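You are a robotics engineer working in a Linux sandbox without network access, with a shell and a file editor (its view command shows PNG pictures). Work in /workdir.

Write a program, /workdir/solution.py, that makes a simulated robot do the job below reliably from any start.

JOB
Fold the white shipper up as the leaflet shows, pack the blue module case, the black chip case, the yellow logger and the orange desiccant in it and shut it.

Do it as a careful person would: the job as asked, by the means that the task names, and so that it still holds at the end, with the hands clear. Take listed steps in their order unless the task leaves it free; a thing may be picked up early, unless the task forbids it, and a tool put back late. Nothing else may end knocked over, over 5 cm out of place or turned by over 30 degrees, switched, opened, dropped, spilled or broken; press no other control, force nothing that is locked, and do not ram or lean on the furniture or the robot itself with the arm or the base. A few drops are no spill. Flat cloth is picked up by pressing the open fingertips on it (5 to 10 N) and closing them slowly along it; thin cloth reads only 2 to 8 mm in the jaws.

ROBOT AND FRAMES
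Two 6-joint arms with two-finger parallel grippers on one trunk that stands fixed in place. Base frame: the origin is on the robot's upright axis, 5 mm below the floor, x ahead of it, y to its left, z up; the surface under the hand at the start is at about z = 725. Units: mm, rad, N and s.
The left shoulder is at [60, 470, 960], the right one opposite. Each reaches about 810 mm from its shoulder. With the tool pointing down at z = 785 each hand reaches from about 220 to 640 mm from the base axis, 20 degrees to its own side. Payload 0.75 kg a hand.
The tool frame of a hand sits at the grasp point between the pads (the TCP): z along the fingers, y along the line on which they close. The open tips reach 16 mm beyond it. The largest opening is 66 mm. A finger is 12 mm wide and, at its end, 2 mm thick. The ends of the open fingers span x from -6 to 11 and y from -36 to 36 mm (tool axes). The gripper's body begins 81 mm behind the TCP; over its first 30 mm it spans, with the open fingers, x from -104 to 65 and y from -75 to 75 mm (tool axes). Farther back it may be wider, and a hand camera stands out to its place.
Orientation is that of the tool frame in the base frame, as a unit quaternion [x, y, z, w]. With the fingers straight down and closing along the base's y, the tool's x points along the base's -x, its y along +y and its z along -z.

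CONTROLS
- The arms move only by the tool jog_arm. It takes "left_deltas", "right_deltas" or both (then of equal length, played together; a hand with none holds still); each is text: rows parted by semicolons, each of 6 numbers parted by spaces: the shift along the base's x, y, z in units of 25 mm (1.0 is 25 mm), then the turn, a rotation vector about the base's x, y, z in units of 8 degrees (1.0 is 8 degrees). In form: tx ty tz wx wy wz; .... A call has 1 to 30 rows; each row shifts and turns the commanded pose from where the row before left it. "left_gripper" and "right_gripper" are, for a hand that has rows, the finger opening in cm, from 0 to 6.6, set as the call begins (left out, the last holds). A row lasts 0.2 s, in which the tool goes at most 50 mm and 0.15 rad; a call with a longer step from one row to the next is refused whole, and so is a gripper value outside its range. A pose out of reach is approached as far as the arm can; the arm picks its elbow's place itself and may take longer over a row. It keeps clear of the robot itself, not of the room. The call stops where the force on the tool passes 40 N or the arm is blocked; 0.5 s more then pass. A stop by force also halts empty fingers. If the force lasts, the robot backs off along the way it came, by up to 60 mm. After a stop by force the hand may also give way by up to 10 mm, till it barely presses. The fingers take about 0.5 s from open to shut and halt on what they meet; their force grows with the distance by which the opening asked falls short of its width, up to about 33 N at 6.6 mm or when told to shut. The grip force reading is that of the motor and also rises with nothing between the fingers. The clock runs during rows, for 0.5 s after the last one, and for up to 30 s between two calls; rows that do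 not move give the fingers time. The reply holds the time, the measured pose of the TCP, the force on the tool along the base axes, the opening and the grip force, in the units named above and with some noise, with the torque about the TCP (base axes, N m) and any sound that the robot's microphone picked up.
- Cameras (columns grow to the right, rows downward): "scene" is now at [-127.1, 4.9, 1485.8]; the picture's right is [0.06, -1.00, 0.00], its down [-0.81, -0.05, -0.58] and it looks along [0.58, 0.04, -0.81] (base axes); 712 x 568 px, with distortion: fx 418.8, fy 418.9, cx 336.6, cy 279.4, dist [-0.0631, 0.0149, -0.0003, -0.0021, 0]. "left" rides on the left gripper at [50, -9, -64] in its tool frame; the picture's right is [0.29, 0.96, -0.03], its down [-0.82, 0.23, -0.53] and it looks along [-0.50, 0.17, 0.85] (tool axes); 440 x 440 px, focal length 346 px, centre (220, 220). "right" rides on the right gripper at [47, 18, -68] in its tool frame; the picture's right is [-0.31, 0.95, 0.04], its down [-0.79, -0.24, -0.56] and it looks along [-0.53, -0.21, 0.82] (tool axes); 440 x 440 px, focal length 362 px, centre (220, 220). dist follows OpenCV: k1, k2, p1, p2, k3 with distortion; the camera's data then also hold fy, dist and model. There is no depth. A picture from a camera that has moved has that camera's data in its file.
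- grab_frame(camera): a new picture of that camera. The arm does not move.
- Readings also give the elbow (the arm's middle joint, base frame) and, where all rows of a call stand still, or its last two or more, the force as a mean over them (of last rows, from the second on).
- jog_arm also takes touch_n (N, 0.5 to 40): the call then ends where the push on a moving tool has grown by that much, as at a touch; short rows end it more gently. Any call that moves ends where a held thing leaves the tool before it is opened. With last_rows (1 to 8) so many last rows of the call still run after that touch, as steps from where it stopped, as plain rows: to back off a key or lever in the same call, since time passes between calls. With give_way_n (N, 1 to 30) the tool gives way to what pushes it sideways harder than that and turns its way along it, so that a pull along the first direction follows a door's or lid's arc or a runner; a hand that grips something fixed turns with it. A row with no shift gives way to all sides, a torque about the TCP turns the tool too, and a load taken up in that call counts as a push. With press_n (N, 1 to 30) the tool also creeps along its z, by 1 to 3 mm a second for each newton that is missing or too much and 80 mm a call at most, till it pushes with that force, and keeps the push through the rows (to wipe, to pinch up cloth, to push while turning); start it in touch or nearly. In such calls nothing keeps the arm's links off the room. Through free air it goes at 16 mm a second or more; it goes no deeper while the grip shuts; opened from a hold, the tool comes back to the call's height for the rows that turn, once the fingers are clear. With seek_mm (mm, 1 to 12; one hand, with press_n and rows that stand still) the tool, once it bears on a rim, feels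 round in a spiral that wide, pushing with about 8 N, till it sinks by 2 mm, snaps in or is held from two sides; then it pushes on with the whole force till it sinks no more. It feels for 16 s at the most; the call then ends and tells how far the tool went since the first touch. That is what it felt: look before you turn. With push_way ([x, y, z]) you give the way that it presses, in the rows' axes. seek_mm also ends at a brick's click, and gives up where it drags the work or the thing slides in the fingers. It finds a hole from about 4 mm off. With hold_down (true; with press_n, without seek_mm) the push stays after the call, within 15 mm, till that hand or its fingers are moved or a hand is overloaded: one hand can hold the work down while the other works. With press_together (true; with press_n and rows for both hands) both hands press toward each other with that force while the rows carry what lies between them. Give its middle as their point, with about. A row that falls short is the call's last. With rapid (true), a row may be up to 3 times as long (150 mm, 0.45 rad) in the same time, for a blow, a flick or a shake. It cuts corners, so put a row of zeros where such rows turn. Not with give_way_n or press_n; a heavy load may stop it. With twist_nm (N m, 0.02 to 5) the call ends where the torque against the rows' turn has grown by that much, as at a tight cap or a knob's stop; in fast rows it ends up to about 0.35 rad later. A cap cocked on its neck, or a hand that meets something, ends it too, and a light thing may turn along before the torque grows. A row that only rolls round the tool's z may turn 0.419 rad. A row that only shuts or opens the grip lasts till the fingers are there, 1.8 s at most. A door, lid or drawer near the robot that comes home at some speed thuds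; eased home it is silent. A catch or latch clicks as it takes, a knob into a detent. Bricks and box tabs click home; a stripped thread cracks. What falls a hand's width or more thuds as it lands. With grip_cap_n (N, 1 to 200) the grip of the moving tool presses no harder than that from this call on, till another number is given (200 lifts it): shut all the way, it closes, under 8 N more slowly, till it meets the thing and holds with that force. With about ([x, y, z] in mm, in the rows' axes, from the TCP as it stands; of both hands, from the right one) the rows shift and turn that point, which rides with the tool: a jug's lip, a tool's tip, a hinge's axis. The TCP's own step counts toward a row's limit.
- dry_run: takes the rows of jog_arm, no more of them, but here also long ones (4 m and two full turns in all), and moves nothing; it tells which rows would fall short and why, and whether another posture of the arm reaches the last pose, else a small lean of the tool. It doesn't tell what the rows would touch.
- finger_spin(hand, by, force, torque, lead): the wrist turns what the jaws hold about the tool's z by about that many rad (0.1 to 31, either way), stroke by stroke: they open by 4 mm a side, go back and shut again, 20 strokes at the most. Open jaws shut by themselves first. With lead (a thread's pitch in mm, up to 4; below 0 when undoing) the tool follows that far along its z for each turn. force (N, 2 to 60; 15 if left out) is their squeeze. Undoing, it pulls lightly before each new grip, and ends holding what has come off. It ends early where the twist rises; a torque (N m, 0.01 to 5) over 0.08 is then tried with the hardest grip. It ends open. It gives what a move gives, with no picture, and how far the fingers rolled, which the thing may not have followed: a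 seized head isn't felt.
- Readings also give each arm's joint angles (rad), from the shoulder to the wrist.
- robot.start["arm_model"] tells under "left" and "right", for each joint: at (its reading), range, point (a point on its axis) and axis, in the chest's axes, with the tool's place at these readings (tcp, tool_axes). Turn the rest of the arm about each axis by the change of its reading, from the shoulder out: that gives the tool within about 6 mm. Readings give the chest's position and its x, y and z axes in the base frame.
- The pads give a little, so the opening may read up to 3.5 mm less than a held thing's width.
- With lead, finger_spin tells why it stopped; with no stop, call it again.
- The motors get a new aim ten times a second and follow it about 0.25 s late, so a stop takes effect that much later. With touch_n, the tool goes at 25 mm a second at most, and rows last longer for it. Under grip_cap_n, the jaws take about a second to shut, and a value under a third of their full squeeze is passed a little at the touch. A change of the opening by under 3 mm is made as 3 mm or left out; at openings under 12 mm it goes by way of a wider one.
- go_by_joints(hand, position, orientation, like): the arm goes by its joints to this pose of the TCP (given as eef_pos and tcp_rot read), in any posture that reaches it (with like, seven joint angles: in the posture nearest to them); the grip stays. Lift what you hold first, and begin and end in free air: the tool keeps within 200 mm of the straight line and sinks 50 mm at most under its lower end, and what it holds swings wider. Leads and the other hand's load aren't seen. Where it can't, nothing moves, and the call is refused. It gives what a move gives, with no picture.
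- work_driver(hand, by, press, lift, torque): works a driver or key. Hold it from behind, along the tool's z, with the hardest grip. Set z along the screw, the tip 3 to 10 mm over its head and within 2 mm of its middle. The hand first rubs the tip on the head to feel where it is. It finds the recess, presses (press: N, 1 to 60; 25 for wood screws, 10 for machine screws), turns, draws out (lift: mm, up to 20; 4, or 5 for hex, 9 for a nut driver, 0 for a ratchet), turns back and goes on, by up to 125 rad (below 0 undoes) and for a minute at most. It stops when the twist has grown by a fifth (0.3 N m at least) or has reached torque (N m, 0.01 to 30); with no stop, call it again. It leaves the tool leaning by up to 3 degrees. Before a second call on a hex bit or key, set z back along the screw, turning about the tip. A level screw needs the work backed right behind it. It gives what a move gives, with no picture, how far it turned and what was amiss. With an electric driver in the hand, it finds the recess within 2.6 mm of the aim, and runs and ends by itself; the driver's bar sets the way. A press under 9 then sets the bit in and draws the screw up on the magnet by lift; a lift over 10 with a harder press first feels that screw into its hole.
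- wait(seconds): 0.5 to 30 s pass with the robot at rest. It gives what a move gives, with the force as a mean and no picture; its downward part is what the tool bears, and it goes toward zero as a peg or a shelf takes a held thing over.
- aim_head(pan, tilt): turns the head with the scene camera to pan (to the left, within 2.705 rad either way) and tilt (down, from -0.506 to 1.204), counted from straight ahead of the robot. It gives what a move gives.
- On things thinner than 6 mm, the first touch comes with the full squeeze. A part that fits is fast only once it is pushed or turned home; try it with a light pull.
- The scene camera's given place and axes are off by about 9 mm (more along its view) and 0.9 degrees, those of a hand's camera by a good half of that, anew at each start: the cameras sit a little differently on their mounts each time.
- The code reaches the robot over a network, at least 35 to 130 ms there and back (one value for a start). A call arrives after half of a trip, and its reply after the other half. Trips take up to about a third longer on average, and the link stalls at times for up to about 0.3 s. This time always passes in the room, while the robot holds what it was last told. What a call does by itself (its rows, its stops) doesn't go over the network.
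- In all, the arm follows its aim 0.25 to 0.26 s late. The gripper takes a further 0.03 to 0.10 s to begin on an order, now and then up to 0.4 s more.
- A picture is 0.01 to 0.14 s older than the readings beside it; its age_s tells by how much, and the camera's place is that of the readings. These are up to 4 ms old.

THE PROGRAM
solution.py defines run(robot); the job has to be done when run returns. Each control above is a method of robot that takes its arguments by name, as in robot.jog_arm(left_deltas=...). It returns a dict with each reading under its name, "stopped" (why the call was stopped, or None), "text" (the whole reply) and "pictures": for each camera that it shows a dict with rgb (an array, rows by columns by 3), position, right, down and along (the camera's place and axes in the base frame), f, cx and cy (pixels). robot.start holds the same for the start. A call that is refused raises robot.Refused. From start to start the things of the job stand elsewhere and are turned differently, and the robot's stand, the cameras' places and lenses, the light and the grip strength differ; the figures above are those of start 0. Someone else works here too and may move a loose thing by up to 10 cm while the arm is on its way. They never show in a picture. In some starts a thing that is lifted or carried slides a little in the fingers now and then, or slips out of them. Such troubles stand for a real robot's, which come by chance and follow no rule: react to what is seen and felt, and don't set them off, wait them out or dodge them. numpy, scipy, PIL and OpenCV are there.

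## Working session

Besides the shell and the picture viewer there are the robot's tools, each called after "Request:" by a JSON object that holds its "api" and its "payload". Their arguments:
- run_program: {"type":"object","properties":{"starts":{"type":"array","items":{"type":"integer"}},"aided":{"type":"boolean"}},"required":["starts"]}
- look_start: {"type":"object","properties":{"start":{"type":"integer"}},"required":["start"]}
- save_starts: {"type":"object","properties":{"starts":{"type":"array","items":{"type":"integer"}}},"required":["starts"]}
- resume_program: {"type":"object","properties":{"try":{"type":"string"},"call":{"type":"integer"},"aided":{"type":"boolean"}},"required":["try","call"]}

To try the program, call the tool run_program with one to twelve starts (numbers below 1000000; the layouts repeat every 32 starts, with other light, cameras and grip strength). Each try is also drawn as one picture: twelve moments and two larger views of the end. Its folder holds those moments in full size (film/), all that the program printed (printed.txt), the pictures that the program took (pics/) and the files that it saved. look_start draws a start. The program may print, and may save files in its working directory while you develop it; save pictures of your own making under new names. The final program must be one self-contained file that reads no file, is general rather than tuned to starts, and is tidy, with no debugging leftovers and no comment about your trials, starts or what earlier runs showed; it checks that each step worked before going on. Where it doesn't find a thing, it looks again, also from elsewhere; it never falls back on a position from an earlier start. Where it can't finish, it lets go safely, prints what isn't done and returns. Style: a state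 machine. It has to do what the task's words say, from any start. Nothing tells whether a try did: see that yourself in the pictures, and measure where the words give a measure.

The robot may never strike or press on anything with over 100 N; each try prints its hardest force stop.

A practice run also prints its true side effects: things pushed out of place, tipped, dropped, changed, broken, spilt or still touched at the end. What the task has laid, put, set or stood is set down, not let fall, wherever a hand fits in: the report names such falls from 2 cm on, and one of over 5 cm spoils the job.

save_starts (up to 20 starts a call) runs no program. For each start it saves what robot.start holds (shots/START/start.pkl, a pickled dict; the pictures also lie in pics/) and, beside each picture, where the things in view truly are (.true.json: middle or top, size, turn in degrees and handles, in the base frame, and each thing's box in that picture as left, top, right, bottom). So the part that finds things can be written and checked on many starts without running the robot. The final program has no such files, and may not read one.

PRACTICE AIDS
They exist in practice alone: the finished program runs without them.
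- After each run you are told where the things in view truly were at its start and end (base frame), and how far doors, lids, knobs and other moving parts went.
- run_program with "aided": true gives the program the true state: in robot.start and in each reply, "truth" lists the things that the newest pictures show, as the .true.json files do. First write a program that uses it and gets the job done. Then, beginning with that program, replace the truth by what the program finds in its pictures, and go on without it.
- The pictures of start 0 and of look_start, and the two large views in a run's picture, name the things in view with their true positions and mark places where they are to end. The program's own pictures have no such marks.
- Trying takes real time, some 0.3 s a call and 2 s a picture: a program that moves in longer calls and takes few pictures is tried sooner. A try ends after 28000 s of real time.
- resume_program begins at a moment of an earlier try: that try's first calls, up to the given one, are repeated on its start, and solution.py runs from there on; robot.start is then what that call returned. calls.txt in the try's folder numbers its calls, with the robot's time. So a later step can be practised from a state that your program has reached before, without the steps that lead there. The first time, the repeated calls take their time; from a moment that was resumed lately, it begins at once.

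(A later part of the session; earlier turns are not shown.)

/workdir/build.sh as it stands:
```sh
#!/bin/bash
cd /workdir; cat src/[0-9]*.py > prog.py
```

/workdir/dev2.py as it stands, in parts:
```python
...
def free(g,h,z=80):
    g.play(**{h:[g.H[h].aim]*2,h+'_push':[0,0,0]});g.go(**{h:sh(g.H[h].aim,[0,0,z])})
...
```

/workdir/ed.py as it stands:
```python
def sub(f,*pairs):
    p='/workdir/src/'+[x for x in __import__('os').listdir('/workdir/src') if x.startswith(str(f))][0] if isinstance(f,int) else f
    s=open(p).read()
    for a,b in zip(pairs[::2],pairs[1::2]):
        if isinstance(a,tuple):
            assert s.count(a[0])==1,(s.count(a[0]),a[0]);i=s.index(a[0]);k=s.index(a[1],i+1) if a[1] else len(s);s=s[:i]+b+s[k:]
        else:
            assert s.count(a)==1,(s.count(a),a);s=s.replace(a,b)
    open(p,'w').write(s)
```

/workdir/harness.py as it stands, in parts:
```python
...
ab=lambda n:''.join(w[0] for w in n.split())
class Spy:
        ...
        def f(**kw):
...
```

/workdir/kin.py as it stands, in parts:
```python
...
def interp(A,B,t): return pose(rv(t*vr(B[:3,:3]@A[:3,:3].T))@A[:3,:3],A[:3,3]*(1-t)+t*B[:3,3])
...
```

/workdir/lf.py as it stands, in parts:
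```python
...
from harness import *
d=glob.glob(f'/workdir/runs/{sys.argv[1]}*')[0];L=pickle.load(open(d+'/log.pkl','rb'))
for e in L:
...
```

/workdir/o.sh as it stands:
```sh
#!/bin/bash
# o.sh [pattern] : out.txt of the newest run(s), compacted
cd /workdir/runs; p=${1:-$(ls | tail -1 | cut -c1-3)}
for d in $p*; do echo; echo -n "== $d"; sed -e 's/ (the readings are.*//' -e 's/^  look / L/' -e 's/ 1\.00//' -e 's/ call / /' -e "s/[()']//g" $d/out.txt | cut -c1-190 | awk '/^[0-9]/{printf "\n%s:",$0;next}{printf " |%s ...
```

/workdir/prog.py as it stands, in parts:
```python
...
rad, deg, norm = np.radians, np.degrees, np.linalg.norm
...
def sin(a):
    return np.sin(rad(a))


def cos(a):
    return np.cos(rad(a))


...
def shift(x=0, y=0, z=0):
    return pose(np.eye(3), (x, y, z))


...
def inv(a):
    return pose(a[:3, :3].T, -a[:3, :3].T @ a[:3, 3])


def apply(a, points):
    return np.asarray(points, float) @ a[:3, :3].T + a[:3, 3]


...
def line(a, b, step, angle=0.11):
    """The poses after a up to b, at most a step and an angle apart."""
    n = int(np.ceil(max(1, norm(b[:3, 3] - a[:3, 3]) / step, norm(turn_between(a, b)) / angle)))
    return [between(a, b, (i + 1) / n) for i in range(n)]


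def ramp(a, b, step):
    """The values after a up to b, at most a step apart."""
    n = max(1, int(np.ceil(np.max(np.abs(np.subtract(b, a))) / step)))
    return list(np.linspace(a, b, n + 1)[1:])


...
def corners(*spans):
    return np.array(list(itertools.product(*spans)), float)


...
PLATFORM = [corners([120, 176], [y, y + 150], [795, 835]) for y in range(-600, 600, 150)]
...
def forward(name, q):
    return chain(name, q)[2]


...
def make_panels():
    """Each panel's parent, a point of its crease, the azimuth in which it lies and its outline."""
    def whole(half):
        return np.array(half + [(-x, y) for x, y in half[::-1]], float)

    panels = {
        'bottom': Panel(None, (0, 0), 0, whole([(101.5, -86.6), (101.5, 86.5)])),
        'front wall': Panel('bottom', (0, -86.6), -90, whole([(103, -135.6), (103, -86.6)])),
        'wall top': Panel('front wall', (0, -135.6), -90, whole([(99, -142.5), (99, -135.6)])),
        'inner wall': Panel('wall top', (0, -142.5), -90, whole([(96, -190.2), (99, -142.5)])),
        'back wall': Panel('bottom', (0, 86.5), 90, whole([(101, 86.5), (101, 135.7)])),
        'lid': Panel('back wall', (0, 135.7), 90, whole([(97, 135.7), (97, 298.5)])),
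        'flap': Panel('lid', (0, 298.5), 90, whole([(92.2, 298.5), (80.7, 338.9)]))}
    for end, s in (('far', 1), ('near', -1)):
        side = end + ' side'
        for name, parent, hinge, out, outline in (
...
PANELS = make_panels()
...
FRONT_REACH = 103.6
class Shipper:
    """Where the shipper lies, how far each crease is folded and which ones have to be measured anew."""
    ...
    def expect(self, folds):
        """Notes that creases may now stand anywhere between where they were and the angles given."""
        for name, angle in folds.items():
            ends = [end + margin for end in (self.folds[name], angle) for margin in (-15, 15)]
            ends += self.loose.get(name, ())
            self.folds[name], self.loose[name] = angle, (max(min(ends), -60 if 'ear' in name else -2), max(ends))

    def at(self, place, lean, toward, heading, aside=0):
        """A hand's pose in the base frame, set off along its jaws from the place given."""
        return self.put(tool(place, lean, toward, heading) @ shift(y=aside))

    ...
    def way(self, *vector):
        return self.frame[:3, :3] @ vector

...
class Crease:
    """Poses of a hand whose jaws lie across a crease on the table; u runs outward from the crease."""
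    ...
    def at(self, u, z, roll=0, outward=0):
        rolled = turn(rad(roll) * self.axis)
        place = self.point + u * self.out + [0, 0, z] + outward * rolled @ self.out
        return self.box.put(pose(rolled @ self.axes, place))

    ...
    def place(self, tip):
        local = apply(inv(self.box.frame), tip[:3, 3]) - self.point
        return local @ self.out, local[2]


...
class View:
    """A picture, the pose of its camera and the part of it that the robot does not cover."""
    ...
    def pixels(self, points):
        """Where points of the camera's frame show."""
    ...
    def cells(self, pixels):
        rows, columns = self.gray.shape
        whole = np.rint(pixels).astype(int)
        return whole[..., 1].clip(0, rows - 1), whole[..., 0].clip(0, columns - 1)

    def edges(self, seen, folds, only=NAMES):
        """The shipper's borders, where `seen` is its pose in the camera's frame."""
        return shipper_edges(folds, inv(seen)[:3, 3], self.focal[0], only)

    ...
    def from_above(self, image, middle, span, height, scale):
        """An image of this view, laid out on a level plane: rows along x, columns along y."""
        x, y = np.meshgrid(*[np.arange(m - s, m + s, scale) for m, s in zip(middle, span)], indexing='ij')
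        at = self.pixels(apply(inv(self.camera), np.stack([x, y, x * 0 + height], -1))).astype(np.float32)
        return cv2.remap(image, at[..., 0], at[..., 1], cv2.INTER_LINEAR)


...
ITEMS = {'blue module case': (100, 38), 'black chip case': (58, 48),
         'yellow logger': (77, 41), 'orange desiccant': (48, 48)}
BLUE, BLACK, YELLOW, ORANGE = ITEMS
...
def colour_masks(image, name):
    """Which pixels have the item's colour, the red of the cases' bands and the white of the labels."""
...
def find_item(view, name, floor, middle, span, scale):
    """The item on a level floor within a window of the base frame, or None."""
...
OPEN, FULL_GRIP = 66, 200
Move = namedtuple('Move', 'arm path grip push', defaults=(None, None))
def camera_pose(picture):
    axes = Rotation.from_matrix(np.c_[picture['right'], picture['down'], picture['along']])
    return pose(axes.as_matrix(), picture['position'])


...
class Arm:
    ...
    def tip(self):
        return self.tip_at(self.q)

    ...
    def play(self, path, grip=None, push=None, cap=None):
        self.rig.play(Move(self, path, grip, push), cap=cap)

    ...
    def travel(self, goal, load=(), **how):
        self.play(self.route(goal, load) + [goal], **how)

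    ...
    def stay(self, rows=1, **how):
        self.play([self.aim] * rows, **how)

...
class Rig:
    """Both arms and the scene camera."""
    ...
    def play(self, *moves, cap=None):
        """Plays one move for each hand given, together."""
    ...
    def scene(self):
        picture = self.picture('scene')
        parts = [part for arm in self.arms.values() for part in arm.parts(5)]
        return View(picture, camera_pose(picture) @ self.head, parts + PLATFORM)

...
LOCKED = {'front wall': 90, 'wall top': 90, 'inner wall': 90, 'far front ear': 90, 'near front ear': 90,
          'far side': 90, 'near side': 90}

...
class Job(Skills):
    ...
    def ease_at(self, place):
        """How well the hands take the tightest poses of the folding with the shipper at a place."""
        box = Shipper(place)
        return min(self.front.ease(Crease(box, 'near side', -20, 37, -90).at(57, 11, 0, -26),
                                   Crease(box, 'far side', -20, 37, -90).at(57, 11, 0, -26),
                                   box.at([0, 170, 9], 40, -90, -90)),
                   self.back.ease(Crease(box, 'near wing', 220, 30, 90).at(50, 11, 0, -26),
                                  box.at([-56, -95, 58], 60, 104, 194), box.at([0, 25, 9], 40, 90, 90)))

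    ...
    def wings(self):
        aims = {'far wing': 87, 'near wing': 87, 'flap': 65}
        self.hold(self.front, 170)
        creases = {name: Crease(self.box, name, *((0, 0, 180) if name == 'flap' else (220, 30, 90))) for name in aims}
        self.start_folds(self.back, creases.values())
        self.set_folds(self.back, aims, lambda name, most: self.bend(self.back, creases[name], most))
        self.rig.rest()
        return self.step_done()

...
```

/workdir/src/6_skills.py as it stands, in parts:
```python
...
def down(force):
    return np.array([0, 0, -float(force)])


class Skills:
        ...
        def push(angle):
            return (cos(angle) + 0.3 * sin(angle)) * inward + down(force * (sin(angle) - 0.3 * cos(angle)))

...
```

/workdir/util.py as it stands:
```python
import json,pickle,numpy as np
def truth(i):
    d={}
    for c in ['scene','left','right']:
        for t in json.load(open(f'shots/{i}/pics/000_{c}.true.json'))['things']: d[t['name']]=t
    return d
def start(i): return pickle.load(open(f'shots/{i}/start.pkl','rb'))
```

```bash
cd /workdir && ./o.sh
```

```text
== 087_start1
0 survey:
59 clear:
61 square: | L81 0.99 fs=3/3 | L93 0.99 fs=28/54 | L105 fs=31
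105 sides: | L123 fs=31/54 ns=34/36 | L150 0.97 fs=86/86 ffe=-14/-13 fbe=-16/-13 ns=87/89 nfe=-19/-20 nbe=-21/-20
150 ears: | L164 0.95 fs=83/83 ffe=80/79 ns=82/84 nfe=83/81 | L187 0.93 fs=80/80 fbe=90/88 ns=81/82 nbe=88/87
190 front_wall: | L208 0.95 fw=2/0 | L220 0.96 fw=13/8 wt=0/13 | L229 0.93 fw=54/52 wt=20/18 iw=24/32
229 lock: |  !! 244 [stopped in row 1 right hand: the held thing left the tool; the commanded pose is now the measured one] |  !! 252 [heard: click, click]
260 wings: | L298 0.97 [-2.   0.1] f=24/24 fw=44/28 nw=35/35 | L325 0.92 [-1.8 -2. ] f=59/62 fw=91/92 nw=84/87 | L336 0.92 [-1.9 -1.9] f=66/69
339 back_wall: | L355 0.93 bw=14/14 l=-2 | L366 0.83 bw=23 l=8/-2
366 clear:
366 square: | L368 0.84 l=8/-2 | L370 0.84 | L377 0.92 iw=103/85 fs=91 nfe=79/90 | L386 0.93 iw=103/85 fs=90 nfe=79/90
386 pack: |  item 391 blue  [545. 403.] err [ 2.4 -5.9] 0 [-10.5   1.3] |  item 405 orang [ 424. -311.] err [ 0.8 -1.7] -24 [0.9 0.5] |  item 416 blue  None |  item 421 black [330. 366.] err [ 2.1 -2.9] 0 [-0.7  4.6] |  item 432 black None |  item 434 black None |  item 436 black None |  item 438 black None |  item 440 black None |  item 442 black None |  item 444 black None |  item 446 black None |  item 448 black None |  item 450 black None |  item 452 black None |  SETBACK 452 not found: black chip case [pack, 1599, find_items, 1208]
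455 recover:
469 clear:
469 square:
471 pack: |  item 473 black None |  item 475 black None |  item 477 black None |  item 479 black None |  item 481 black None |  item 483 black None |  item 485 black None |  item 487 black None |  item 489 black None |  item 491 black None |  item 493 black None |  SETBACK 493 not found: black chip case [pack, 1599, find_items, 1208]
== 087_start2
0 survey:
57 clear: |  item 61 blue  [430. 467.] err [-5.7 -1.7] 1 [-1.3  1.4] |  item 74 yello [ 512. -306.] err [-3.  -0.4] 0 [-1.7  1.2]
85 square: | L105 0.92 ns=7/8 | L117 0.84 ns=23/24 | L129 0.84 ns=35/36 | L134 0.83 | L141 ns=48/49
141 sides: | L159 fs=0/0 |  !! 166 [stopped in row 11 left hand: the force on the tool passed its limit at 40 N |  SETBACK 166 stopped in row 11 left hand: the force on the tool passed its limit at 40 N
169 recover: | L183 fs=2
183 clear:
184 square: | L195 ns=49/50
195 sides: | L213 fs=37/39 | L239 0.98 fs=85/85 ffe=-7/-7 fbe=-16/-7 ns=91/92 nfe=-31/-33 nbe=-35/-33
239 ears: | L253 0.94 fs=83/82 ffe=79/78 fbe=-16/-7 ns=84/86 nfe=80/79 | L276 0.93 fs=79/79 fbe=90/88 ns=81/83 nbe=88/85
279 front_wall: | L297 0.90 fw=2/3 | L309 0.93 fw=13/14 | L318 0.81 fw=53/52 wt=22/33 iw=23/15
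318 lock: |  !! 337 [heard: click, click]
345 wings: | L383 0.93 f=24/23 fw=29/27 nw=31/31 | L409 0.85 [-0.3 -2.1] f=58/62 fw=90/88 nw=57/87 | L426 0.94 [-0.5 -1.9] f=66/69 nw=58/94 | L434 0.93 nw=103/103
437 back_wall: | L453 0.92 bw=13/13 l=-1/-1 | L464 0.85 bw=25 l=2
464 clear:
464 square: | L466 0.84 iw=105/85 ffe=77/90 | L475 0.93 [ 1.9 -1.7] iw=105/85 fs=91
475 pack: | L478 0.93 [ 2.  -1.7] |  item 480 blue  [571. 429.] err [-5.  -0.7] 1 [-1.8  0.9] | L492 0.93 [ 1.9 -1.8] |  item 494 orang [303. 513.] err [-5.3 -1.2] 85 [ 0.2 -0.2] | L506 0.91 [ 2.1 -1.7] |  item 508 black [ 421. -351.] err [-3.3 -1.5] -1 [-1.1  5. ] | L520 0.90 [ 2. -2.] |  item 522 yello [ 418. -461.] err [-2.6 -0.4] 0 [-1.7  1.1] |  item 533 blue  None
536 shut: | L542 0.87 [ 2.2 -1.3] iw=105/85 | L562 0.92 [ 1.8 -2. ] bw=85 l=96
562 None:
```

```bash
cd /workdir && cp prog.py good_prog.py && cat > lp.py <<'EOF'
#!/usr/bin/env python3
"""lp.py run: finger corner (u,z) minus aim at the end of each lift call"""
import sys,glob;sys.path.insert(0,'/workdir')
from harness import *
for d in sorted(sum((glob.glob(f'/workdir/runs/{a}*') for a in sys.argv[1:]),[])):
  L=pickle.load(open(d+'/log.pkl','rb'));G=[]
  for e in L:
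    if any(w[0]=='lift' for w in e['where']):
        if e['w']<10: G[-1][0].setdefault('H',[]).append(norm(e['F']));continue
        if not G or [w for w in e['where'] if w[0]=='lift'][0][1]<[w for w in G[-1][-1]['where'] if w[0]=='lift'][0][1]: G.append([])
        G[-1].append(e)
  for g in G:
    e=g[-1];b=Shipper(e['B']);f=e['flaws'];tip=lambda q:f.root@forward(e['h'],q+f.joints);g0=g[0];g=[x for x in g if x['push'].any()][1:]
    P=lambda c,q:max(c.place(tip(q)@shift(9,s*33,0)) for s in(1,-1))
    c=min((Crease(b,n,0,0,0) for n in ('far side','near side','front wall','far wing','near wing','flap')),key=lambda c:abs(P(c,g[0]['target'])[0]-c.length-6))
    print(d[-7:],g[0]['n'],e['h'][0],ab(c.name),'lean%.0f'%deg(np.arccos(-tip(g[0]['target'])[2,2])),'N%.0f'%norm(g[1]['push'][:2]),*['(%.1f %.1f %.0f)'%(*np.subtract(P(c,x['q']),P(c,x['target'])),(tip(x['q'])-tip(x['target']))[:3,3]@b.way(*np.abs(c.axis))) for x in g],'H%.0f'%max(g0.get('H',[0])),'F%.0f'%max(norm(x['F']) for x in g))
EOF
./lp.py 087
```

```text
_start1 73 r fs lean37 N17 (0.2 0.5 1) (-1.9 -0.1 -6) (-2.2 2.7 -5) (-68.6 -11.7 22) (-36.6 -26.0 -0) H31 F23
_start1 85 r fs lean37 N20 (1.0 0.0 0) (-1.3 0.1 -4) (-1.5 4.0 -4) (-3.2 3.0 -6) (-22.4 -20.4 -5) H33 F23
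_start1 115 r ns lean37 N17 (0.5 0.6 1) (-1.1 0.7 1) (-0.5 -1.2 1) (1.3 -4.7 2) (-3.4 -6.1 -5) H34 F27
_start1 200 r fw lean6 N8 (-1.1 -0.7 -5) (-0.9 0.9 -3) (-0.6 -2.0 -3) (-4.8 0.1 -1) (-15.4 0.4 -8) H28 F19
_start1 212 r fw lean6 N10 (-1.6 0.1 -5) (-0.7 0.1 -3) (-1.1 -3.1 -3) (-10.2 0.7 -1) (-10.4 -1.1 -3) H33 F17
_start1 270 l fw lean31 N17 (2.7 0.8 1) (-2.4 0.6 6) (-2.0 1.8 6) (-4.3 -4.2 11) (0.7 -2.5 11) H31 F23
_start1 280 l nw lean31 N17 (0.5 -0.1 1) (2.0 -4.2 4) (1.4 -4.2 4) (-1.4 -4.9 5) (-2.0 -4.0 5) H30 F24
_start1 290 l f lean6 N17 (1.9 -0.1 0) (-6.7 0.3 -1) (-6.1 -0.5 -1) (-5.1 -1.7 -1) (4.6 -4.7 -1) H31 F22
_start2 97 r ns lean37 N17 (2.0 0.1 2) (-3.4 0.9 -4) (-11.5 1.2 -8) (-12.4 -2.3 -9) (-9.9 -8.0 -18) H30 F25
_start2 109 r ns lean37 N20 (0.3 0.1 1) (-14.5 2.2 -8) (-17.7 4.7 -9) (-26.0 5.5 -10) (-1.4 -12.7 -13) H32 F23
_start2 121 r ns lean37 N15 (-1.2 -0.1 -0) (-15.9 6.8 -5) (-23.2 13.2 -5) (-17.8 1.2 -8) (-0.8 -8.9 -9) H28 F17
_start2 151 r fs lean37 N17 (0.9 -1.0 -1) (-1.4 1.1 -5) (-2.8 3.0 -5) (-52.4 -19.7 24) (-33.3 -29.0 3) H38 F25
_start2 163 r fs lean37 N20 (-0.1 0.4 1) (-4.3 0.8 -5) (-3.9 3.5 -6) (-7.6 -9.8 -11) H30 F27
_start2 205 r fs lean37 N17 (1.3 0.5 1) (-3.1 1.4 -7) (-2.8 0.8 -7) (-2.6 -3.9 -11) (-15.5 -20.9 -8) H33 F25
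_start2 289 r fw lean6 N8 (-1.8 -0.2 0) (-1.1 0.5 -2) (-0.7 -0.2 -1) (-3.1 0.9 -1) (-11.4 -0.4 -8) H28 F16
_start2 301 r fw lean6 N10 (-2.5 0.6 1) (-0.8 0.1 -2) (-1.5 0.2 -1) (-5.8 1.9 0) (-5.6 -0.1 -0) H26 F14
_start2 355 l fw lean31 N17 (1.9 0.9 0) (-2.1 0.2 6) (-2.6 1.1 6) (-4.0 -4.0 10) (0.7 -3.1 10) H27 F25
_start2 365 l nw lean31 N17 (0.4 0.0 -0) (5.2 -2.0 1) (0.3 -3.1 1) (1.4 -7.3 2) (2.9 -3.1 2) H32 F31
_start2 375 l f lean6 N17 (-0.9 -0.1 4) (-6.2 -0.2 1) (-6.1 -1.2 1) (-5.3 -1.6 3) (4.2 -4.3 3) H35 F21
```

```bash
cd /workdir && cat > e1.py <<'EOF'
from ed import sub
sub(2,("        self.length = FRONT_REACH","        self.corner"),
"""        self.length, self.joints = ((panel.outline - panel.hinge) @ self.out[:2]).max(), [name]
        if name == 'front wall':
            self.length, self.joints = 103.6, [name, 'inner wall']
""","FRONT_REACH = 103.6\n\n\n","",
"    def at_edge(self",'''    def slope(self):
        """How steeply the edge stands at least. From the head, 30 degrees can look like 55."""
        angle = sum(self.box.folds[name] / k for k, name in enumerate(self.joints, 1))
        return angle if angle > 70 else min(angle, 30)

    def at_edge(self''')
sub(6,("        def push(angle):","        arm.travel(shift(z=70) @ crease.at_edge"),'''        def push(angle):
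            upward = np.interp(angle, (0, 12), (0.15, 0.4))
            return (cos(angle) + upward * sin(angle)) * inward + down(force * (sin(angle) - upward * cos(angle)))

''',
("        self.box.expect({crease.name: 0.48 * most})","        self.rig.play(Move(arm, [arm.aim], push=down(0))"),
'''        self.box.expect(dict.fromkeys(crease.joints, 0.48 * most / len(crease.joints)))
        self.rig.play(Move(arm, line(arm.aim, felt @ crease.at_edge(0), 1.5), push=inward + down(11)),
                      Move(holder, [holder.aim], push=pinning - inward / 2))
        arm.stay(6, push=inward + down(2))
        for start, end in ((0, 12), (12, 35), (35, most)):
            arm.play([felt @ crease.at_edge(angle) for angle in ramp(start, end, 130 / crease.length)], push=push(end))
''',
"for force in (17, 20, 15, 22, None):","for force in (9, 11, 7, 13, None):",
"force * min(1, 50 / crease.length))","force * min(1, 75 / crease.length))",
"if self.box.folds[crease.name] < least]","if crease.slope() < least]",
"radius, start = 0.78 * crease.length, self.box.folds[crease.name]","radius, start = 0.78 * crease.length, crease.slope()",
"return crease.at(u, z + 4, 0, -26)","return crease.at(u, z + 4, 0, -OPEN / 2)",
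"arm.travel(at(u + 11, 76), grip=52)","arm.travel(at(u + 11, 76), grip=OPEN)",
"u + 26)) > most","u + OPEN / 2)) > most",
"start = min(box.folds[crease.name], 80)","start = min(crease.slope(), 80)")
sub(6,"            upward = np.interp(angle, (0, 12), (0.15, 0.4))\n","","upward * sin","0.4 * sin","upward * cos","0.4 * cos")
sub(7,"most=45, least=9","most=55, least=9",
"Crease(box, 'near side', -20, 37, -90).at(57, 11, 0, -26)","Crease(box, 'near side', -20, 37, -90).at_edge(0, 6)",
"Crease(box, 'far side', -20, 37, -90).at(57, 11, 0, -26)","Crease(box, 'far side', -20, 37, -90).at_edge(0, 6)",
"Crease(box, 'near wing', 220, 30, 90).at(50, 11, 0, -26)","Crease(box, 'near wing', 220, 30, 90).at_edge(0, 6)")
EOF
python3 e1.py; ./build.sh; sed -n '/^class View/,/^def find_blank/p' src/3_vision.py; sed -n '/^BLUE/,$p' src/3_vision.py
```

```text
class View:
    """A picture, the pose of its camera and the part of it that the robot does not cover."""

    def __init__(self, picture, camera, parts=()):
        self.rgb, self.camera = np.asarray(picture['rgb']), camera
        self.focal = np.array([picture['f'], picture.get('fy') or picture['f']])
        self.centre = np.array([picture['cx'], picture['cy']]) - 0.5
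        self.lens = np.array(picture.get('dist', np.zeros(5)), float)
        self.gray = cv2.GaussianBlur(self.rgb.min(2).astype(np.float32), (0, 0), 0.6) + 5
        free = np.zeros(self.gray.shape, np.uint8)
        free[4:-4, 4:-4] = 1
        for part in parts:
            points = apply(inv(camera), part)
            ahead = points[points[:, 2] > 10]
            if len(ahead) > 2:
                cv2.fillConvexPoly(free, cv2.convexHull(self.pixels(ahead).astype(np.int32)), 0)
        self.free = free > 0

    def pixels(self, points):
        """Where points of the camera's frame show."""
        x, y = np.moveaxis(points[..., :2] / np.maximum(points[..., 2:], 1), -1, 0)
        if self.lens.any():
            k1, k2, p1, p2, k3 = self.lens
            x, y = x.clip(-2, 2), y.clip(-2, 2)
            r = np.minimum(x * x + y * y, 3)
            x, y = x * k + 2 * p1 * x * y + p2 * (r + 2 * x * x), y * k + 2 * p2 * x * y + p1 * (r + 2 * y * y)
        return np.stack([x, y], -1) * self.focal + self.centre

    def cells(self, pixels):
        rows, columns = self.gray.shape
        whole = np.rint(pixels).astype(int)
        return whole[..., 1].clip(0, rows - 1), whole[..., 0].clip(0, columns - 1)

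    def edges(self, seen, folds, only=NAMES):
        """The shipper's borders, where `seen` is its pose in the camera's frame."""
        return shipper_edges(folds, inv(seen)[:3, 3], self.focal[0], only)

    def best(self, candidates, edges, play):
        """The candidate for `seen` that has most card inside the outline and table outside it."""
        some = np.flatnonzero(edges.step)[::3]
        band = np.array([edges.place[some] + s * play * edges.across[some] for s in (-1, 1)]).reshape(-1, 3)
        level, scores = np.log(cv2.GaussianBlur(self.gray, (0, 0), 1.5)), []
        for batch in np.array_split(candidates, len(candidates) // 1000 + 1):
            cells = self.cells(self.pixels(band @ batch[:, :3, :3].transpose(0, 2, 1) + batch[:, None, :3, 3]))
            inside, outside = np.split(level[cells], 2, 1)
            free = np.logical_and(*np.split(self.free[cells], 2, 1))
            scores.append(((inside - outside).clip(-0.2, 0.35) * free).sum(1))
        return candidates[np.concatenate(scores).argmax()]

    def match(self, seen, edges, reach):
        """For each border point: the edge's pixel, its normal, how clear it is, whether it is in view."""
        at = self.pixels(apply(seen, edges.place))
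        normal = unit(self.pixels(apply(seen, edges.place + edges.across)) - at)
        offsets = np.arange(-reach, reach + 0.01, 0.2)
        gray = []
        for side in (-1, 0, 1):
            p = at[:, None] + (offsets + side * edges.breadth[:, None])[..., None] * normal[:, None]
            gray.append(map_coordinates(self.gray, [p[..., 1], p[..., 0]], order=3, prefilter=False))
        inner, middle, outer = gray
        strength = np.where(edges.step[:, None], inner - outer,
                            (inner + outer) / 2 - middle - 0.3 * np.abs(inner - outer))
        peak = (strength * (1 - 0.3 * (offsets / max(reach, 5)) ** 2)).argmax(1)
        found = at + offsets[peak][:, None] * normal
        shown = self.free[self.cells(at)] & self.free[self.cells(found)]
        clear = strength.max(1) / (middle.max(1) + 1) / np.where(edges.step, 0.07, 0.035)
        return found, normal, clear * (shown & (peak > 0) & (peak < len(offsets) - 1)), shown

    def misfit(self, seen, edges, reach):
        """A function of `seen` and the folds: the borders' distances from the edges found near them."""
        found, normal, clear, _ = self.match(seen, edges, reach)
        good = clear > 1

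        def distances(other, folds=None):
            place = edges.place if folds is None else folded(folds, edges.panel, edges.flat)
            return ((self.pixels(apply(other, place[good])) - found[good]) * normal[good]).sum(1)
        return distances

    def support(self, seen, folds, only=NAMES, reach=1.4, full=1):
        """How many border points lie on an edge, faint ones counting less, and how many are in view."""
        clear, shown = self.match(seen, self.edges(seen, folds, only), reach)[2:]
        return np.minimum(clear[clear > 1] / full, 1).sum(), shown.sum()

    def from_above(self, image, middle, span, height, scale):
        """An image of this view, laid out on a level plane: rows along x, columns along y."""
        x, y = np.meshgrid(*[np.arange(m - s, m + s, scale) for m, s in zip(middle, span)], indexing='ij')
        at = self.pixels(apply(inv(self.camera), np.stack([x, y, x * 0 + height], -1))).astype(np.float32)
        return cv2.remap(image, at[..., 0], at[..., 1], cv2.INTER_LINEAR)


def solve(residuals, start, noise):
    """A robust fit of unknowns that are each expected within 1 of zero."""
    def cost(x):
        r = residuals(x) / noise
        return np.r_[np.sign(r) * np.sqrt(np.log1p(r * r)), x]
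    return least_squares(cost, start, method='lm', xtol=1e-4, ftol=1e-5).x


def slides(xs, ys, yaws):
    """Every combination of shifts and turns in the table's plane."""
    grid = corners(xs, ys, rad(yaws))
    out = np.tile(np.eye(4), (len(grid), 1, 1))
    out[:, :3, :3], out[:, :2, 3] = turn(grid * [0, 0, 1]), grid[:, :2]
    return out


def around(half, step):
    return np.arange(-half, half + step / 2, step)


def fit_shipper(view, frame, folds, loose=(), only=NAMES):
    """Refines the shipper's place on the table and the angles of the loose creases."""
    def state(x):
        angles = {name: folds[name] + 5 * d for name, d in zip(loose, x[3:])}
        return frame @ pose(rz(0.04 * x[2]), [8 * x[0], 8 * x[1], 0]), {**folds, **angles}

    def seen(x):
        placed, angles = state(x)
        return inv(view.camera) @ placed, angles

    x = np.zeros(3 + len(loose))
    for reach in (2, 1.4) if loose else (4, 2, 1.4):
        distances = view.misfit(seen(x)[0], view.edges(*seen(x), only), reach)
        x = solve(lambda x: distances(*seen(x)), x, reach / 3)
    return state(x)


def search_shipper(view, frame, folds, span=None, yaws=around(42, 6), only=NAMES):
    """Looks for the shipper round a place: roughly over a span, if one is given, and then finely."""
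    seen = inv(view.camera) @ frame
    if span:
        seen = view.best(seen @ slides(around(span[0], 14), around(span[1], 14), yaws),
                         view.edges(seen, folds, only), 14)
    seen = view.best(seen @ slides(around(16, 4), around(16, 4), around(6, 1)), view.edges(seen, folds, only), 5)
    return fit_shipper(view, view.camera @ seen, folds, only=only)[0]


def find_fold(view, frame, folds, name, limits, only):
    """The angle of one crease at which the borders of the panels given lie best on edges."""
    angles = np.arange(*limits, 2.0)
    found, shown = np.transpose([view.support(inv(view.camera) @ frame, {**folds, name: angle}, only, 1.2, 4)
                                 for angle in angles])
    return angles[np.argmax((found - 0.3 * shown) / (shown.max() + 12) - np.abs(angles - folds[name]) / 600)]


def measure_shipper(view, frame, folds, limits):
    """The share of its borders that lie on edges, the shipper's place and its folds, each within its limits."""
    loose, folds = [name for name in NAMES if name in limits], dict(folds)
    for k, name in enumerate(loose):
        known = [panel for panel in hanging_on([name]) if panel not in hanging_on(loose[k + 1:])]
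        folds[name] = find_fold(view, frame, folds, name, limits[name], known)
    frame, folds = fit_shipper(view, frame, folds, loose)
    found, shown = view.support(inv(view.camera) @ frame, folds)
    return found / max(shown, 50), frame, folds


def settle(view, seen, edges, spread, reaches):
    """Refines the pose of an outline in a camera's frame in all six directions."""
    x = np.zeros(6)
    for reach in reaches:
        distances = view.misfit(nudge(x * spread) @ seen, edges, reach)
        x = solve(lambda x: distances(nudge(x * spread) @ seen), x, reach / 4)
    return nudge(x * spread) @ seen


def settle_scene(view, frame):
    seen = inv(view.camera) @ frame
    return settle(view, seen, view.edges(seen, {}), HEAD_SPREAD, (5, 3, 2))


def find_blank(view):
BLUE, BLACK, YELLOW, ORANGE = ITEMS
ITEM_HEIGHT = 17.5
Item = namedtuple('Item', 'name place yaw size')


def colour_masks(image, name):
    """Which pixels have the item's colour, the red of the cases' bands and the white of the labels."""
    hue, saturation, value = np.moveaxis(cv2.cvtColor(image.astype(np.float32), cv2.COLOR_RGB2HSV), -1, 0)
    vivid = (saturation > 0.36) & (value > 0.55)
    dark = value < (0.9 * cv2.GaussianBlur(value, (0, 0), 3)).clip(0.4, 0.7)
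    own = {BLUE: vivid & (hue > 195) & (hue < 265), BLACK: ~vivid & dark,
           YELLOW: vivid & (hue > 37) & (hue < 70), ORANGE: vivid & (hue > 11) & (hue < 35)}[name]
    return own, vivid & ((hue > 265) | (hue < 11)) & (name in (BLUE, BLACK)), ~vivid & (value > 1.25)


def grown(mask, by):
    return cv2.dilate(mask.astype(np.uint8), np.ones((2 * by + 1,) * 2, np.uint8))


def find_item(view, name, floor, middle, span, scale):
    """The item on a level floor within a window of the base frame, or None."""
    top = floor + ITEM_HEIGHT
    image = view.from_above(cv2.GaussianBlur(view.rgb, (0, 0), 0.5), middle, span, top, scale)
    free = view.from_above(view.free.astype(np.uint8), middle, span, top, scale) > 0
    if free.mean() < 0.05:
        return None
    own, red, white = colour_masks(image / np.maximum(np.median(image[free], 0), 1), name)
    mask = (own | red) & free
    _, labels, stats, _ = cv2.connectedComponentsWithStats(grown(mask | white & grown(mask, 4), 1))
    eye, best, least = view.camera[:3, 3], None, 0.4
    for label in np.flatnonzero(stats[1:, cv2.CC_STAT_AREA] * scale ** 2 > 800) + 1:
        blob = mask & (labels == label)
        if own[blob].mean() < 0.25 or name == BLACK and red[blob].sum() * scale ** 2 < 60:
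            continue
        above = cv2.convexHull((np.argwhere(blob) * scale + middle - span).astype(np.float32))
        below = (eye[:2] + (above - eye[:2]) * (eye[2] - floor) / (eye[2] - top)).astype(np.float32)
        area, footprint = cv2.intersectConvexConvex(above, below)
        if area > 300:
            place, size, yaw = cv2.minAreaRect(footprint)
            size, yaw = np.sort(size)[::-1] + scale, yaw + 90 * (size[0] < size[1])
            misfit = np.abs(np.log(size / ITEMS[name])).max()
            if misfit < least:
                best, least = Item(name, np.r_[place, floor], yaw, size), misfit
    return best


def is_bare(view, spot, half):
    """Whether a square of the table shows whole and has nothing on it."""
    image, free = (view.from_above(layer, spot[:2], (half, half), spot[2], 4)
                   for layer in (view.rgb, view.free.astype(np.uint8)))
    level = np.log(cv2.GaussianBlur(image.astype(np.float32), (0, 0), 1) + 5)
    return free.all() and np.abs(level - np.median(level, (0, 1))).max() < 0.22
```

```bash
cd /workdir && cat lk.py | head -20; cat ev.py; ./lk.py 087_start2 409 | tail -3; ls runs/087_start1/pics | sed -n '/^43[0-9]/p' | head -5;  ls runs/087_start1/pics | tail -2
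```

```text
#!/usr/bin/env python3
"""lk.py run call [name] : overlay of true-fold edges on a look; score curve of one fold"""
import sys,pickle,glob
sys.path.insert(0,'/workdir')
from prog import *
np.set_printoptions(precision=2,suppress=True,linewidth=190)
d=sorted(glob.glob('/workdir/runs/'+sys.argv[1]+'*'))[0]
v,box,T,t,bias=pickle.load(open(f'{d}/look{int(sys.argv[2]):03d}.pkl','rb'))
folds={**box.folds,**T};frame=search_shipper(v,box.frame,folds);seen=inv(v.camera)@frame
e=v.edges(seen,folds);found,normal,good,shown=v.match(seen,e,1.4);u=v.pixels(apply(seen,[0,40,20])).astype(int);o=u-[125,85];K=5
im=cv2.resize(v.rgb[o[1]:o[1]+165,o[0]:o[0]+250,::-1],None,fx=K,fy=K,interpolation=cv2.INTER_CUBIC)
for p,g,s,st in zip(v.pixels(apply(seen,e.place)),good,shown,e.step):
    if s: cv2.circle(im,tuple(((p-o+.5)*K).astype(int)),1,((0,255,0) if st else (255,128,0)) if g>1 else (0,0,255),-1)
cv2.imwrite('/workdir/v/a.png',im)
print('loose',{n:(round(box.folds[n]),T.get(n)) for n in box.loose})
for name in sys.argv[3:]:
    print(name,*[f'{a}:%d/%d'%v.support(seen,{**folds,name:a},[name],1.0) for a in range(0,130,5)])
#!/usr/bin/env python3
"""ev.py globs : re-run look() on saved looks; print those whose folds differ from the truth"""
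import sys,pickle,glob,os,types
os.environ['OMP_NUM_THREADS']=os.environ['OPENBLAS_NUM_THREADS']='1'
sys.path.insert(0,'/workdir')
from prog import *
from multiprocessing import Pool
def one(f):
    v,box,T,t,bias=pickle.load(open(f,'rb'));loose=set(box.loose)
    P=float(os.environ.get('P',0));r=np.random.default_rng(len(f)+int(f[-7:-4])).uniform(-1,1,3);box.frame=box.frame@pose(rz(r[2]*min(P/140,.5)),[*r[:2]*P,0])
    if not loose and not P: return None
    j=Skills.__new__(Skills);j.box=box;j.rig=types.SimpleNamespace(scene=lambda:v);j.items={};j.packed=[]
    try: box.loose=box.loose if isinstance(box.loose,dict) else {n:(max(-60 if 'ear' in n else -2,box.folds[n]-(15 if 'side' in n and box.folds[n]>75 else 95)),box.folds[n]+15) for n in box.loose};j.look();s='%.2f'%np.divide(*v.support(inv(v.camera)@box.frame,box.folds))
    except Setback as e: s=str(e)
    e=norm(box.frame[:2,3]-t['centre'][:2]-bias) if t else 0
    bad=[f"{''.join(w[0] for w in n.split())}={box.folds[n]:.0f}/{T[n]:.0f}" for n in NAMES if n in loose and n in T and abs(box.folds[n]-T[n])>5]
    return f"{f[14:]} {s} e={e:.1f} {' '.join(bad)}" if bad or e>3 or len(s)>4 else ''
with Pool(os.cpu_count()) as p: R=[r for r in p.map(one,sorted(sum((glob.glob(f'/workdir/runs/{g}*/look*.pkl') for g in sys.argv[1:]),[]))) if r is not None]
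print(*filter(None,R),len(R),sep='\n')
loose {'far wing': (87, 88.2), 'near wing': (87, 86.8), 'flap': (65, 61.6)}
431_left.json
431_left.png
536_right.json
536_right.png
```

```bash
cd /workdir && ./lk.py 087_start2 409 'near wing' | tail -1; ls runs/087_start1/pics | grep png | tr '\n' ' ' | tail -c 420; python3 - <<'EOF'
import cv2,glob,numpy as np
a=cv2.imread('v/a.png')[230:680,0:560];f=sorted(glob.glob('runs/087_start1/pics/*.png'));i=[k for k,x in enumerate(f) if 'scene' in x][-2]
s=cv2.resize(cv2.imread(f[i])[200:350,270:420],(450,450),interpolation=cv2.INTER_CUBIC)
cv2.imwrite('v/b.png',np.hstack([a,s,cv2.resize(cv2.imread(f[i+6])[::-1,::-1],(450,450))]));print(f[i],f[i+6])
EOF
```

```text
near wing 0:0/30 5:0/30 10:0/30 15:0/30 20:0/30 25:0/30 30:0/30 35:0/30 40:0/30 45:0/30 50:0/30 55:1/30 60:16/23 65:2/23 70:1/23 75:1/23 80:1/23 85:5/23 90:0/23 95:0/23 100:0/23 105:0/23 110:0/23 115:2/52 120:2/52 125:3/51
61_left.png 472_scene.png 474_left.png 476_left.png 478_left.png 480_left.png 482_left.png 484_right.png 486_right.png 488_right.png 490_right.png 492_right.png 493_scene.png 494_left.png 495_right.png 509_scene.png 511_scene.png 513_scene.png 515_left.png 517_left.png 519_left.png 521_left.png 523_left.png 525_right.png 527_right.png 529_right.png 531_right.png 533_right.png 534_scene.png 535_left.png 536_right.png runs/087_start1/pics/513_scene.png runs/087_start1/pics/525_right.png
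```

View /workdir/v/b.png

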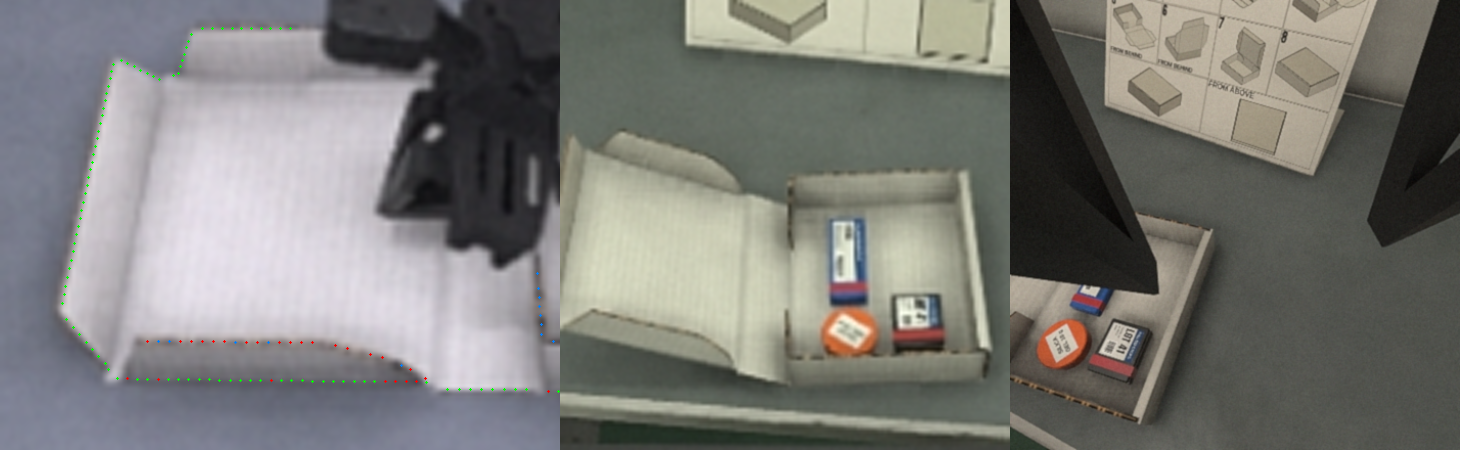

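```bash
cd /workdir && cat > vw.py <<'EOF'
import sys,glob,json,pickle;sys.path.insert(0,'/workdir')
from harness import *
def job(d): return pickle.load(open(sorted(glob.glob(d+'/[0-9]*.pkl'),key=lambda f:int(f.split('/')[-1][:-4]))[-1],'rb'))[0]
def view(j,f):
    p=json.load(open(f[:-3]+'json'));p['rgb']=cv2.imread(f)[...,::-1].copy();n=f.split('_')[-1][:-4];j.rig.picture=lambda c:p
    if n=='scene': return View(p,camera_pose(p)@j.rig.head,PLATFORM)
    return j.rig.arms[n].view()
def masks(v,name,floor,mid,span,scale):
    image=v.from_above(cv2.GaussianBlur(v.rgb,(0,0),.5),mid,span,floor+17.5,scale);free=v.from_above(v.free.astype(np.uint8),mid,span,floor+17.5,scale)>0
    M=np.dstack(colour_masks(image/np.maximum(np.median(image[free],0),1),name))*free[...,None]*np.uint8(255)
    return image[...,::-1],M[...,[0,2,1]]
EOF
cat > t.py <<'EOF'
from vw import *
d='runs/087_start1';j=job(d);o=[]
for f in ('513_scene','515_left','525_right'):
    v=view(j,f'{d}/pics/{f}.png');a,m=masks(v,BLACK,j.box.floor,(480,0),(290,700),2);o+=[a[35:165,290:410],m[35:165,290:410]]
cv2.imwrite('v/b.png',cv2.resize(np.hstack(o),None,fx=2,fy=2,interpolation=0))
EOF
cat runs/087_start1/pics/525_right.json | tr -d ' \n' | cut -c1-300; python3 t.py
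```

```text
{"position":[304.8,-177.9,1082.2],"right":[-0.372,0.9282,0.0006],"down":[0.7682,0.3075,0.5614],"along":[0.5209,0.2094,-0.8275],"f":297.7,"cx":220.0,"cy":220.0,"age_s":0.033}
```

View /workdir/v/b.png

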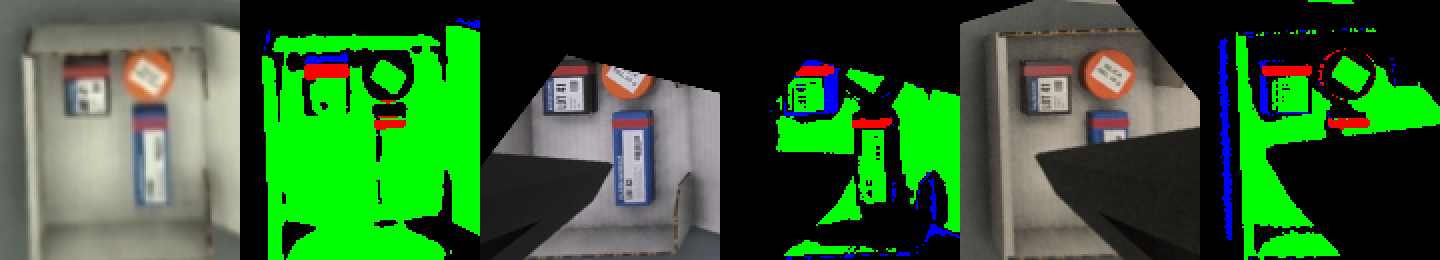

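```bash
cd /workdir && ls shots | tr '\n' ' ' && cat > ei.py <<'EOF'
#!/usr/bin/env python3
"""items: offline check on saved starts (scene), close-ups, and looks"""
import os;os.environ['OMP_NUM_THREADS']=os.environ['OPENBLAS_NUM_THREADS']='1'
from vw import *
import util
from multiprocessing import Pool
def shot(i):
    s=util.start(i);t=util.truth(i);p=s['pictures']['scene'];r=Rig(type('R',(),dict(start=s)));r.picture=lambda c:p;v=r.scene();z=t['white shipper']['centre'][2];o=[]
    for n in ITEMS:
        c=np.array(t[n]['centre']);it=find_item(v,n,z,(480,0),(290,700),2);vis=v.free[v.cells(v.pixels(apply(inv(v.camera),c+corners([-25,25],[-25,25],[0]))))].all()
        if (vis and it is None) or (it and norm(it.place[:2]-c[:2])>45): o.append(f'{i}:{n[:3]}'+('?' if it is None else '!'))
    return ' '.join(o)
def close(f):
    v,n,z,m,s,k,t=pickle.load(open(f,'rb'));it=find_item(v,n,z,m,s,k)
    if not t: return ''
    if it is None: return f'{f[5:-4]}:{n[:3]}?'
    e=[norm(it.place[:2]-t['centre'][:2]),abs((it.yaw-t['yaw']+90)%180-90)*(n!=ORANGE),*(it.size-t['size'][:2])]
    return f'{f[5:-4]}:{n[:3]}{np.round(e)}' if e[0]>6 or e[1]>4 or max(np.abs(e[2:]))>6 else ''
def look(f):
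    v,b,*_=pickle.load(open(f,'rb'))
    if b.folds['back wall']<18 or b.folds['lid']>40 or b.loose or v.free.mean()<.5: return ''
    m=[n[:3] for n in ITEMS if find_item(v,n,b.floor,(480,0),(290,700),2) is None]
    return f'{f[5:8]}_{f[14:-4]}:{",".join(m)}' if m else ''
with Pool(2) as p:
    for fn,a in ((shot,sorted(map(int,os.listdir('shots')))),(close,sorted(glob.glob('runs/*/item*.pkl'))),(look,sorted(f for f in glob.glob('runs/*/look*.pkl') if f[5:8]>='075'))):
        print(fn.__name__,len(a),*filter(None,p.map(fn,a)))
EOF
chmod +x ei.py; ./ei.py; cat > e1.py <<'EOF'
from ed import sub
sub(3,"def colour_masks(image, name):","def colour_masks(image, name, scale):",
"    dark = value < (0.9 * cv2.GaussianBlur(value, (0, 0), 3)).clip(0.4, 0.7)\n",
"""    ground = cv2.medianBlur((60 * value).clip(0, 255).astype(np.uint8), int(55 / scale) * 2 + 1) / 60
    dark = value < (0.9 * cv2.GaussianBlur(value, (0, 0), 3)).clip(0.4 * ground, 0.7 * ground)
""",
"colour_masks(image / np.maximum(np.median(image[free], 0), 1), name)","colour_masks(np.where(free[..., None], image / (np.median(image[free], 0) + 1), 1), name, scale)")
sub('vw.py',",1),name))",",1),name,scale))")
EOF
python3 e1.py; ./build.sh; ./ei.py
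```

```text
0 1 10 11 12 13 14 15 16 17 18 19 2 20 21 22 23 24 25 26 27 28 29 3 30 31 4 5 6 7 8 9 shot 32 8:ora?
close 24 087_start1/item391:blu[  6.   0. -10.   1.]
look 258 075_10/look436:blu 075_10/look438:blu,bla,yel 087_1/look368:blu 087_1/look370:blu 087_1/look379:blu 087_1/look419:blu 087_1/look469:bla 087_1/look471:bla 087_2/look466:blu 087_2/look468:blu 087_2/look536:blu 087_2/look538:blu 087_2/look542:blu
shot 32 8:ora?
close 24 087_start1/item391:blu[  6.   0. -10.   1.]
look 258 075_10/look436:blu 075_10/look438:blu,bla,yel 087_1/look368:blu 087_1/look370:blu 087_1/look379:blu 087_1/look419:blu 087_2/look466:blu 087_2/look468:blu 087_2/look536:blu 087_2/look538:blu
```

```bash
cd /workdir && cat > t.py <<'EOF'
from vw import *
o=[]
for f in ('087_start1/look419','087_start2/look536'):
    v,b,*_=pickle.load(open(f'runs/{f}.pkl','rb'));a,m=masks(v,BLUE,b.floor,(480,0),(290,700),2);o+=[cv2.resize(x[45:155,300:400],None,fx=2,fy=2,interpolation=0) for x in (a,m)]
v,n,z,m,s,k,t=pickle.load(open('runs/087_start1/item391.pkl','rb'));o+=[x[120:340,130:330] for x in masks(v,n,z,m,s,k)]
cv2.imwrite('v/b.png',np.hstack(o))
EOF
python3 t.py; cat > e1.py <<'EOF'
from ed import sub
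sub(3,"""        strength = np.where(edges.step[:, None], inner - outer,
                            (inner + outer) / 2 - middle - 0.3 * np.abs(inner - outer))
""","""        groove = (inner + outer) / 2 - middle - 0.3 * np.abs(inner - outer)
        strength = np.where(edges.step[:, None], inner - outer, np.maximum(groove, SHADE * (outer - inner)))
""","class View:","import os\nSHADE=float(os.environ.get('SH',0));PAR=int(os.environ.get('PAR',0))\nclass View:",
"limits[name], known)","limits[name], known + [PANELS[name].parent]*PAR)")
EOF
python3 e1.py; ./build.sh; for c in "0 0" "0.4 0" "0 1" "0.4 1"; do set -- $c; SH=$1 PAR=$2 ./ev.py 06[5-9] 07 087 > ev_$1_$2.txt; echo $c $(wc -l < ev_$1_$2.txt) $(grep -o '=[-0-9]*/[-0-9]*' ev_$1_$2.txt | tr -d = | awk -F/ '{d=$1-$2; d=d<0?-d:d; n++; if(d>10)m++} END{print n,m}'); done
```

```text
0 0 17 23 14
0.4 0 18 25 11
0 1 17 23 14
0.4 1 16 21 11
```

View /workdir/v/b.png

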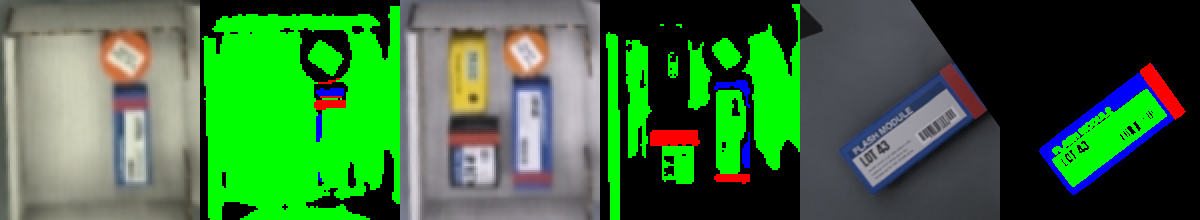

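```bash
cd /workdir && sed -n '/^def item_pose/,$p' src/5_plan.py; cut -c1-90 ev_0.4_1.txt | sed 's/.pkl//;s/look//' | tr '\n' ';'
```

```text
def item_pose(place, yaw):
    return pose(rz(rad(yaw)), place)


def item_cloud(item):
    spans = [np.linspace(-size / 2, size / 2, 7) for size in item.size]
    return apply(item_pose(item.place, item.yaw), corners(*spans, [ITEM_HEIGHT]))


def over(grasp):
    """The pose before a grasp from which the hand's camera sees the whole item."""
    return grasp @ shift(25, 0, -125)


def plan_transfer(arms, item, goals, obstacles):
    """The arm and its poses for taking an item across its width and setting it down at one of the goals."""
    def best(arm, places, grip, approach):
        poses = [place @ pose(rz(half), 0) @ grip for place in places for half in (0, np.pi)]
        scores = [arm.ease(tip, approach(tip)) for tip in poses]
        scores = [ease if ease < -0.5 else min(ease, 0.7 + hand_gap(tip, item.size[1] + 8, obstacles) / 10)
                  - 0.03 * norm(turn_between(arm.aim, tip)) for ease, tip in zip(scores, poses)]
        return max(scores), poses[np.argmax(scores)]

    turns = [pose(rz(rad(a)), 0) for a in (range(0, 180, 30) if item.name == ORANGE else [item.yaw])]
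    options = []
    for arm, lean, roll in itertools.product(arms, range(-20, 41, 10), (0, -7, 7, -14, 14)):
        height = 4 + 6 * cos(lean) + 5.5 * sin(abs(lean)) + item.size[1] / 2 * sin(abs(roll))
        grip = tool([0, 0, height], lean, 0, 0) @ nudge([0, 0, 0, rad(roll), 0, 0]) @ shift(-3.5, 0, 6)
        ease, pick = best(arm, [shift(*item.place) @ t for t in turns], grip, over)
        cost = abs(lean) / 80 + abs(roll) / 25
        if ease - cost > max([-1.2] + [option[0] for option in options]):
            other, drop = best(arm, goals, grip, lambda tip: shift(z=70) @ tip)
            if min(ease, other) > -0.3:
                options.append((min(ease, other) - cost, arm, pick, drop))
    if not options:
        raise Setback(f'no hand reaches the {item.name}')
    return max(options, key=lambda option: option[0])[1:]

065_start10/147 0.95 e=0.6 fbe=-14/-1 nfe=-20/-27;068_start10/144 0.94 e=1.3 fbe=-16/-10;068_start10/236 0.86 e=1.0 wt=29/24 fs=-2/82;068_start10/252 0.81 e=1.0 wt=89/23 iw=83/53;070_start10/236 0.86 e=1.1 wt=30/19 iw=16/30 fs=3/81;071_start10/293 0.91 e=1.6 fw=46/52 wt=94/36 iw=20/74;074_start10/411 0.76 e=9.7 ;075_start10/418 0.69 e=2.5 l=5/-2;075_start10/445 0.79 e=8.3 ;087_start1/093 0.99 e=0.6 fs=28/54;087_start2/239 1.00 e=0.3 fbe=-16/-7 nfe=-28/-33;087_start2/318 0.90 e=0.1 iw=22/15;087_start2/383 0.93 e=1.0 fw=52/27;087_start2/426 0.92 e=1.9 nw=100/94;087_start2/434 0.88 e=1.9 nw=112/103;120;
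```

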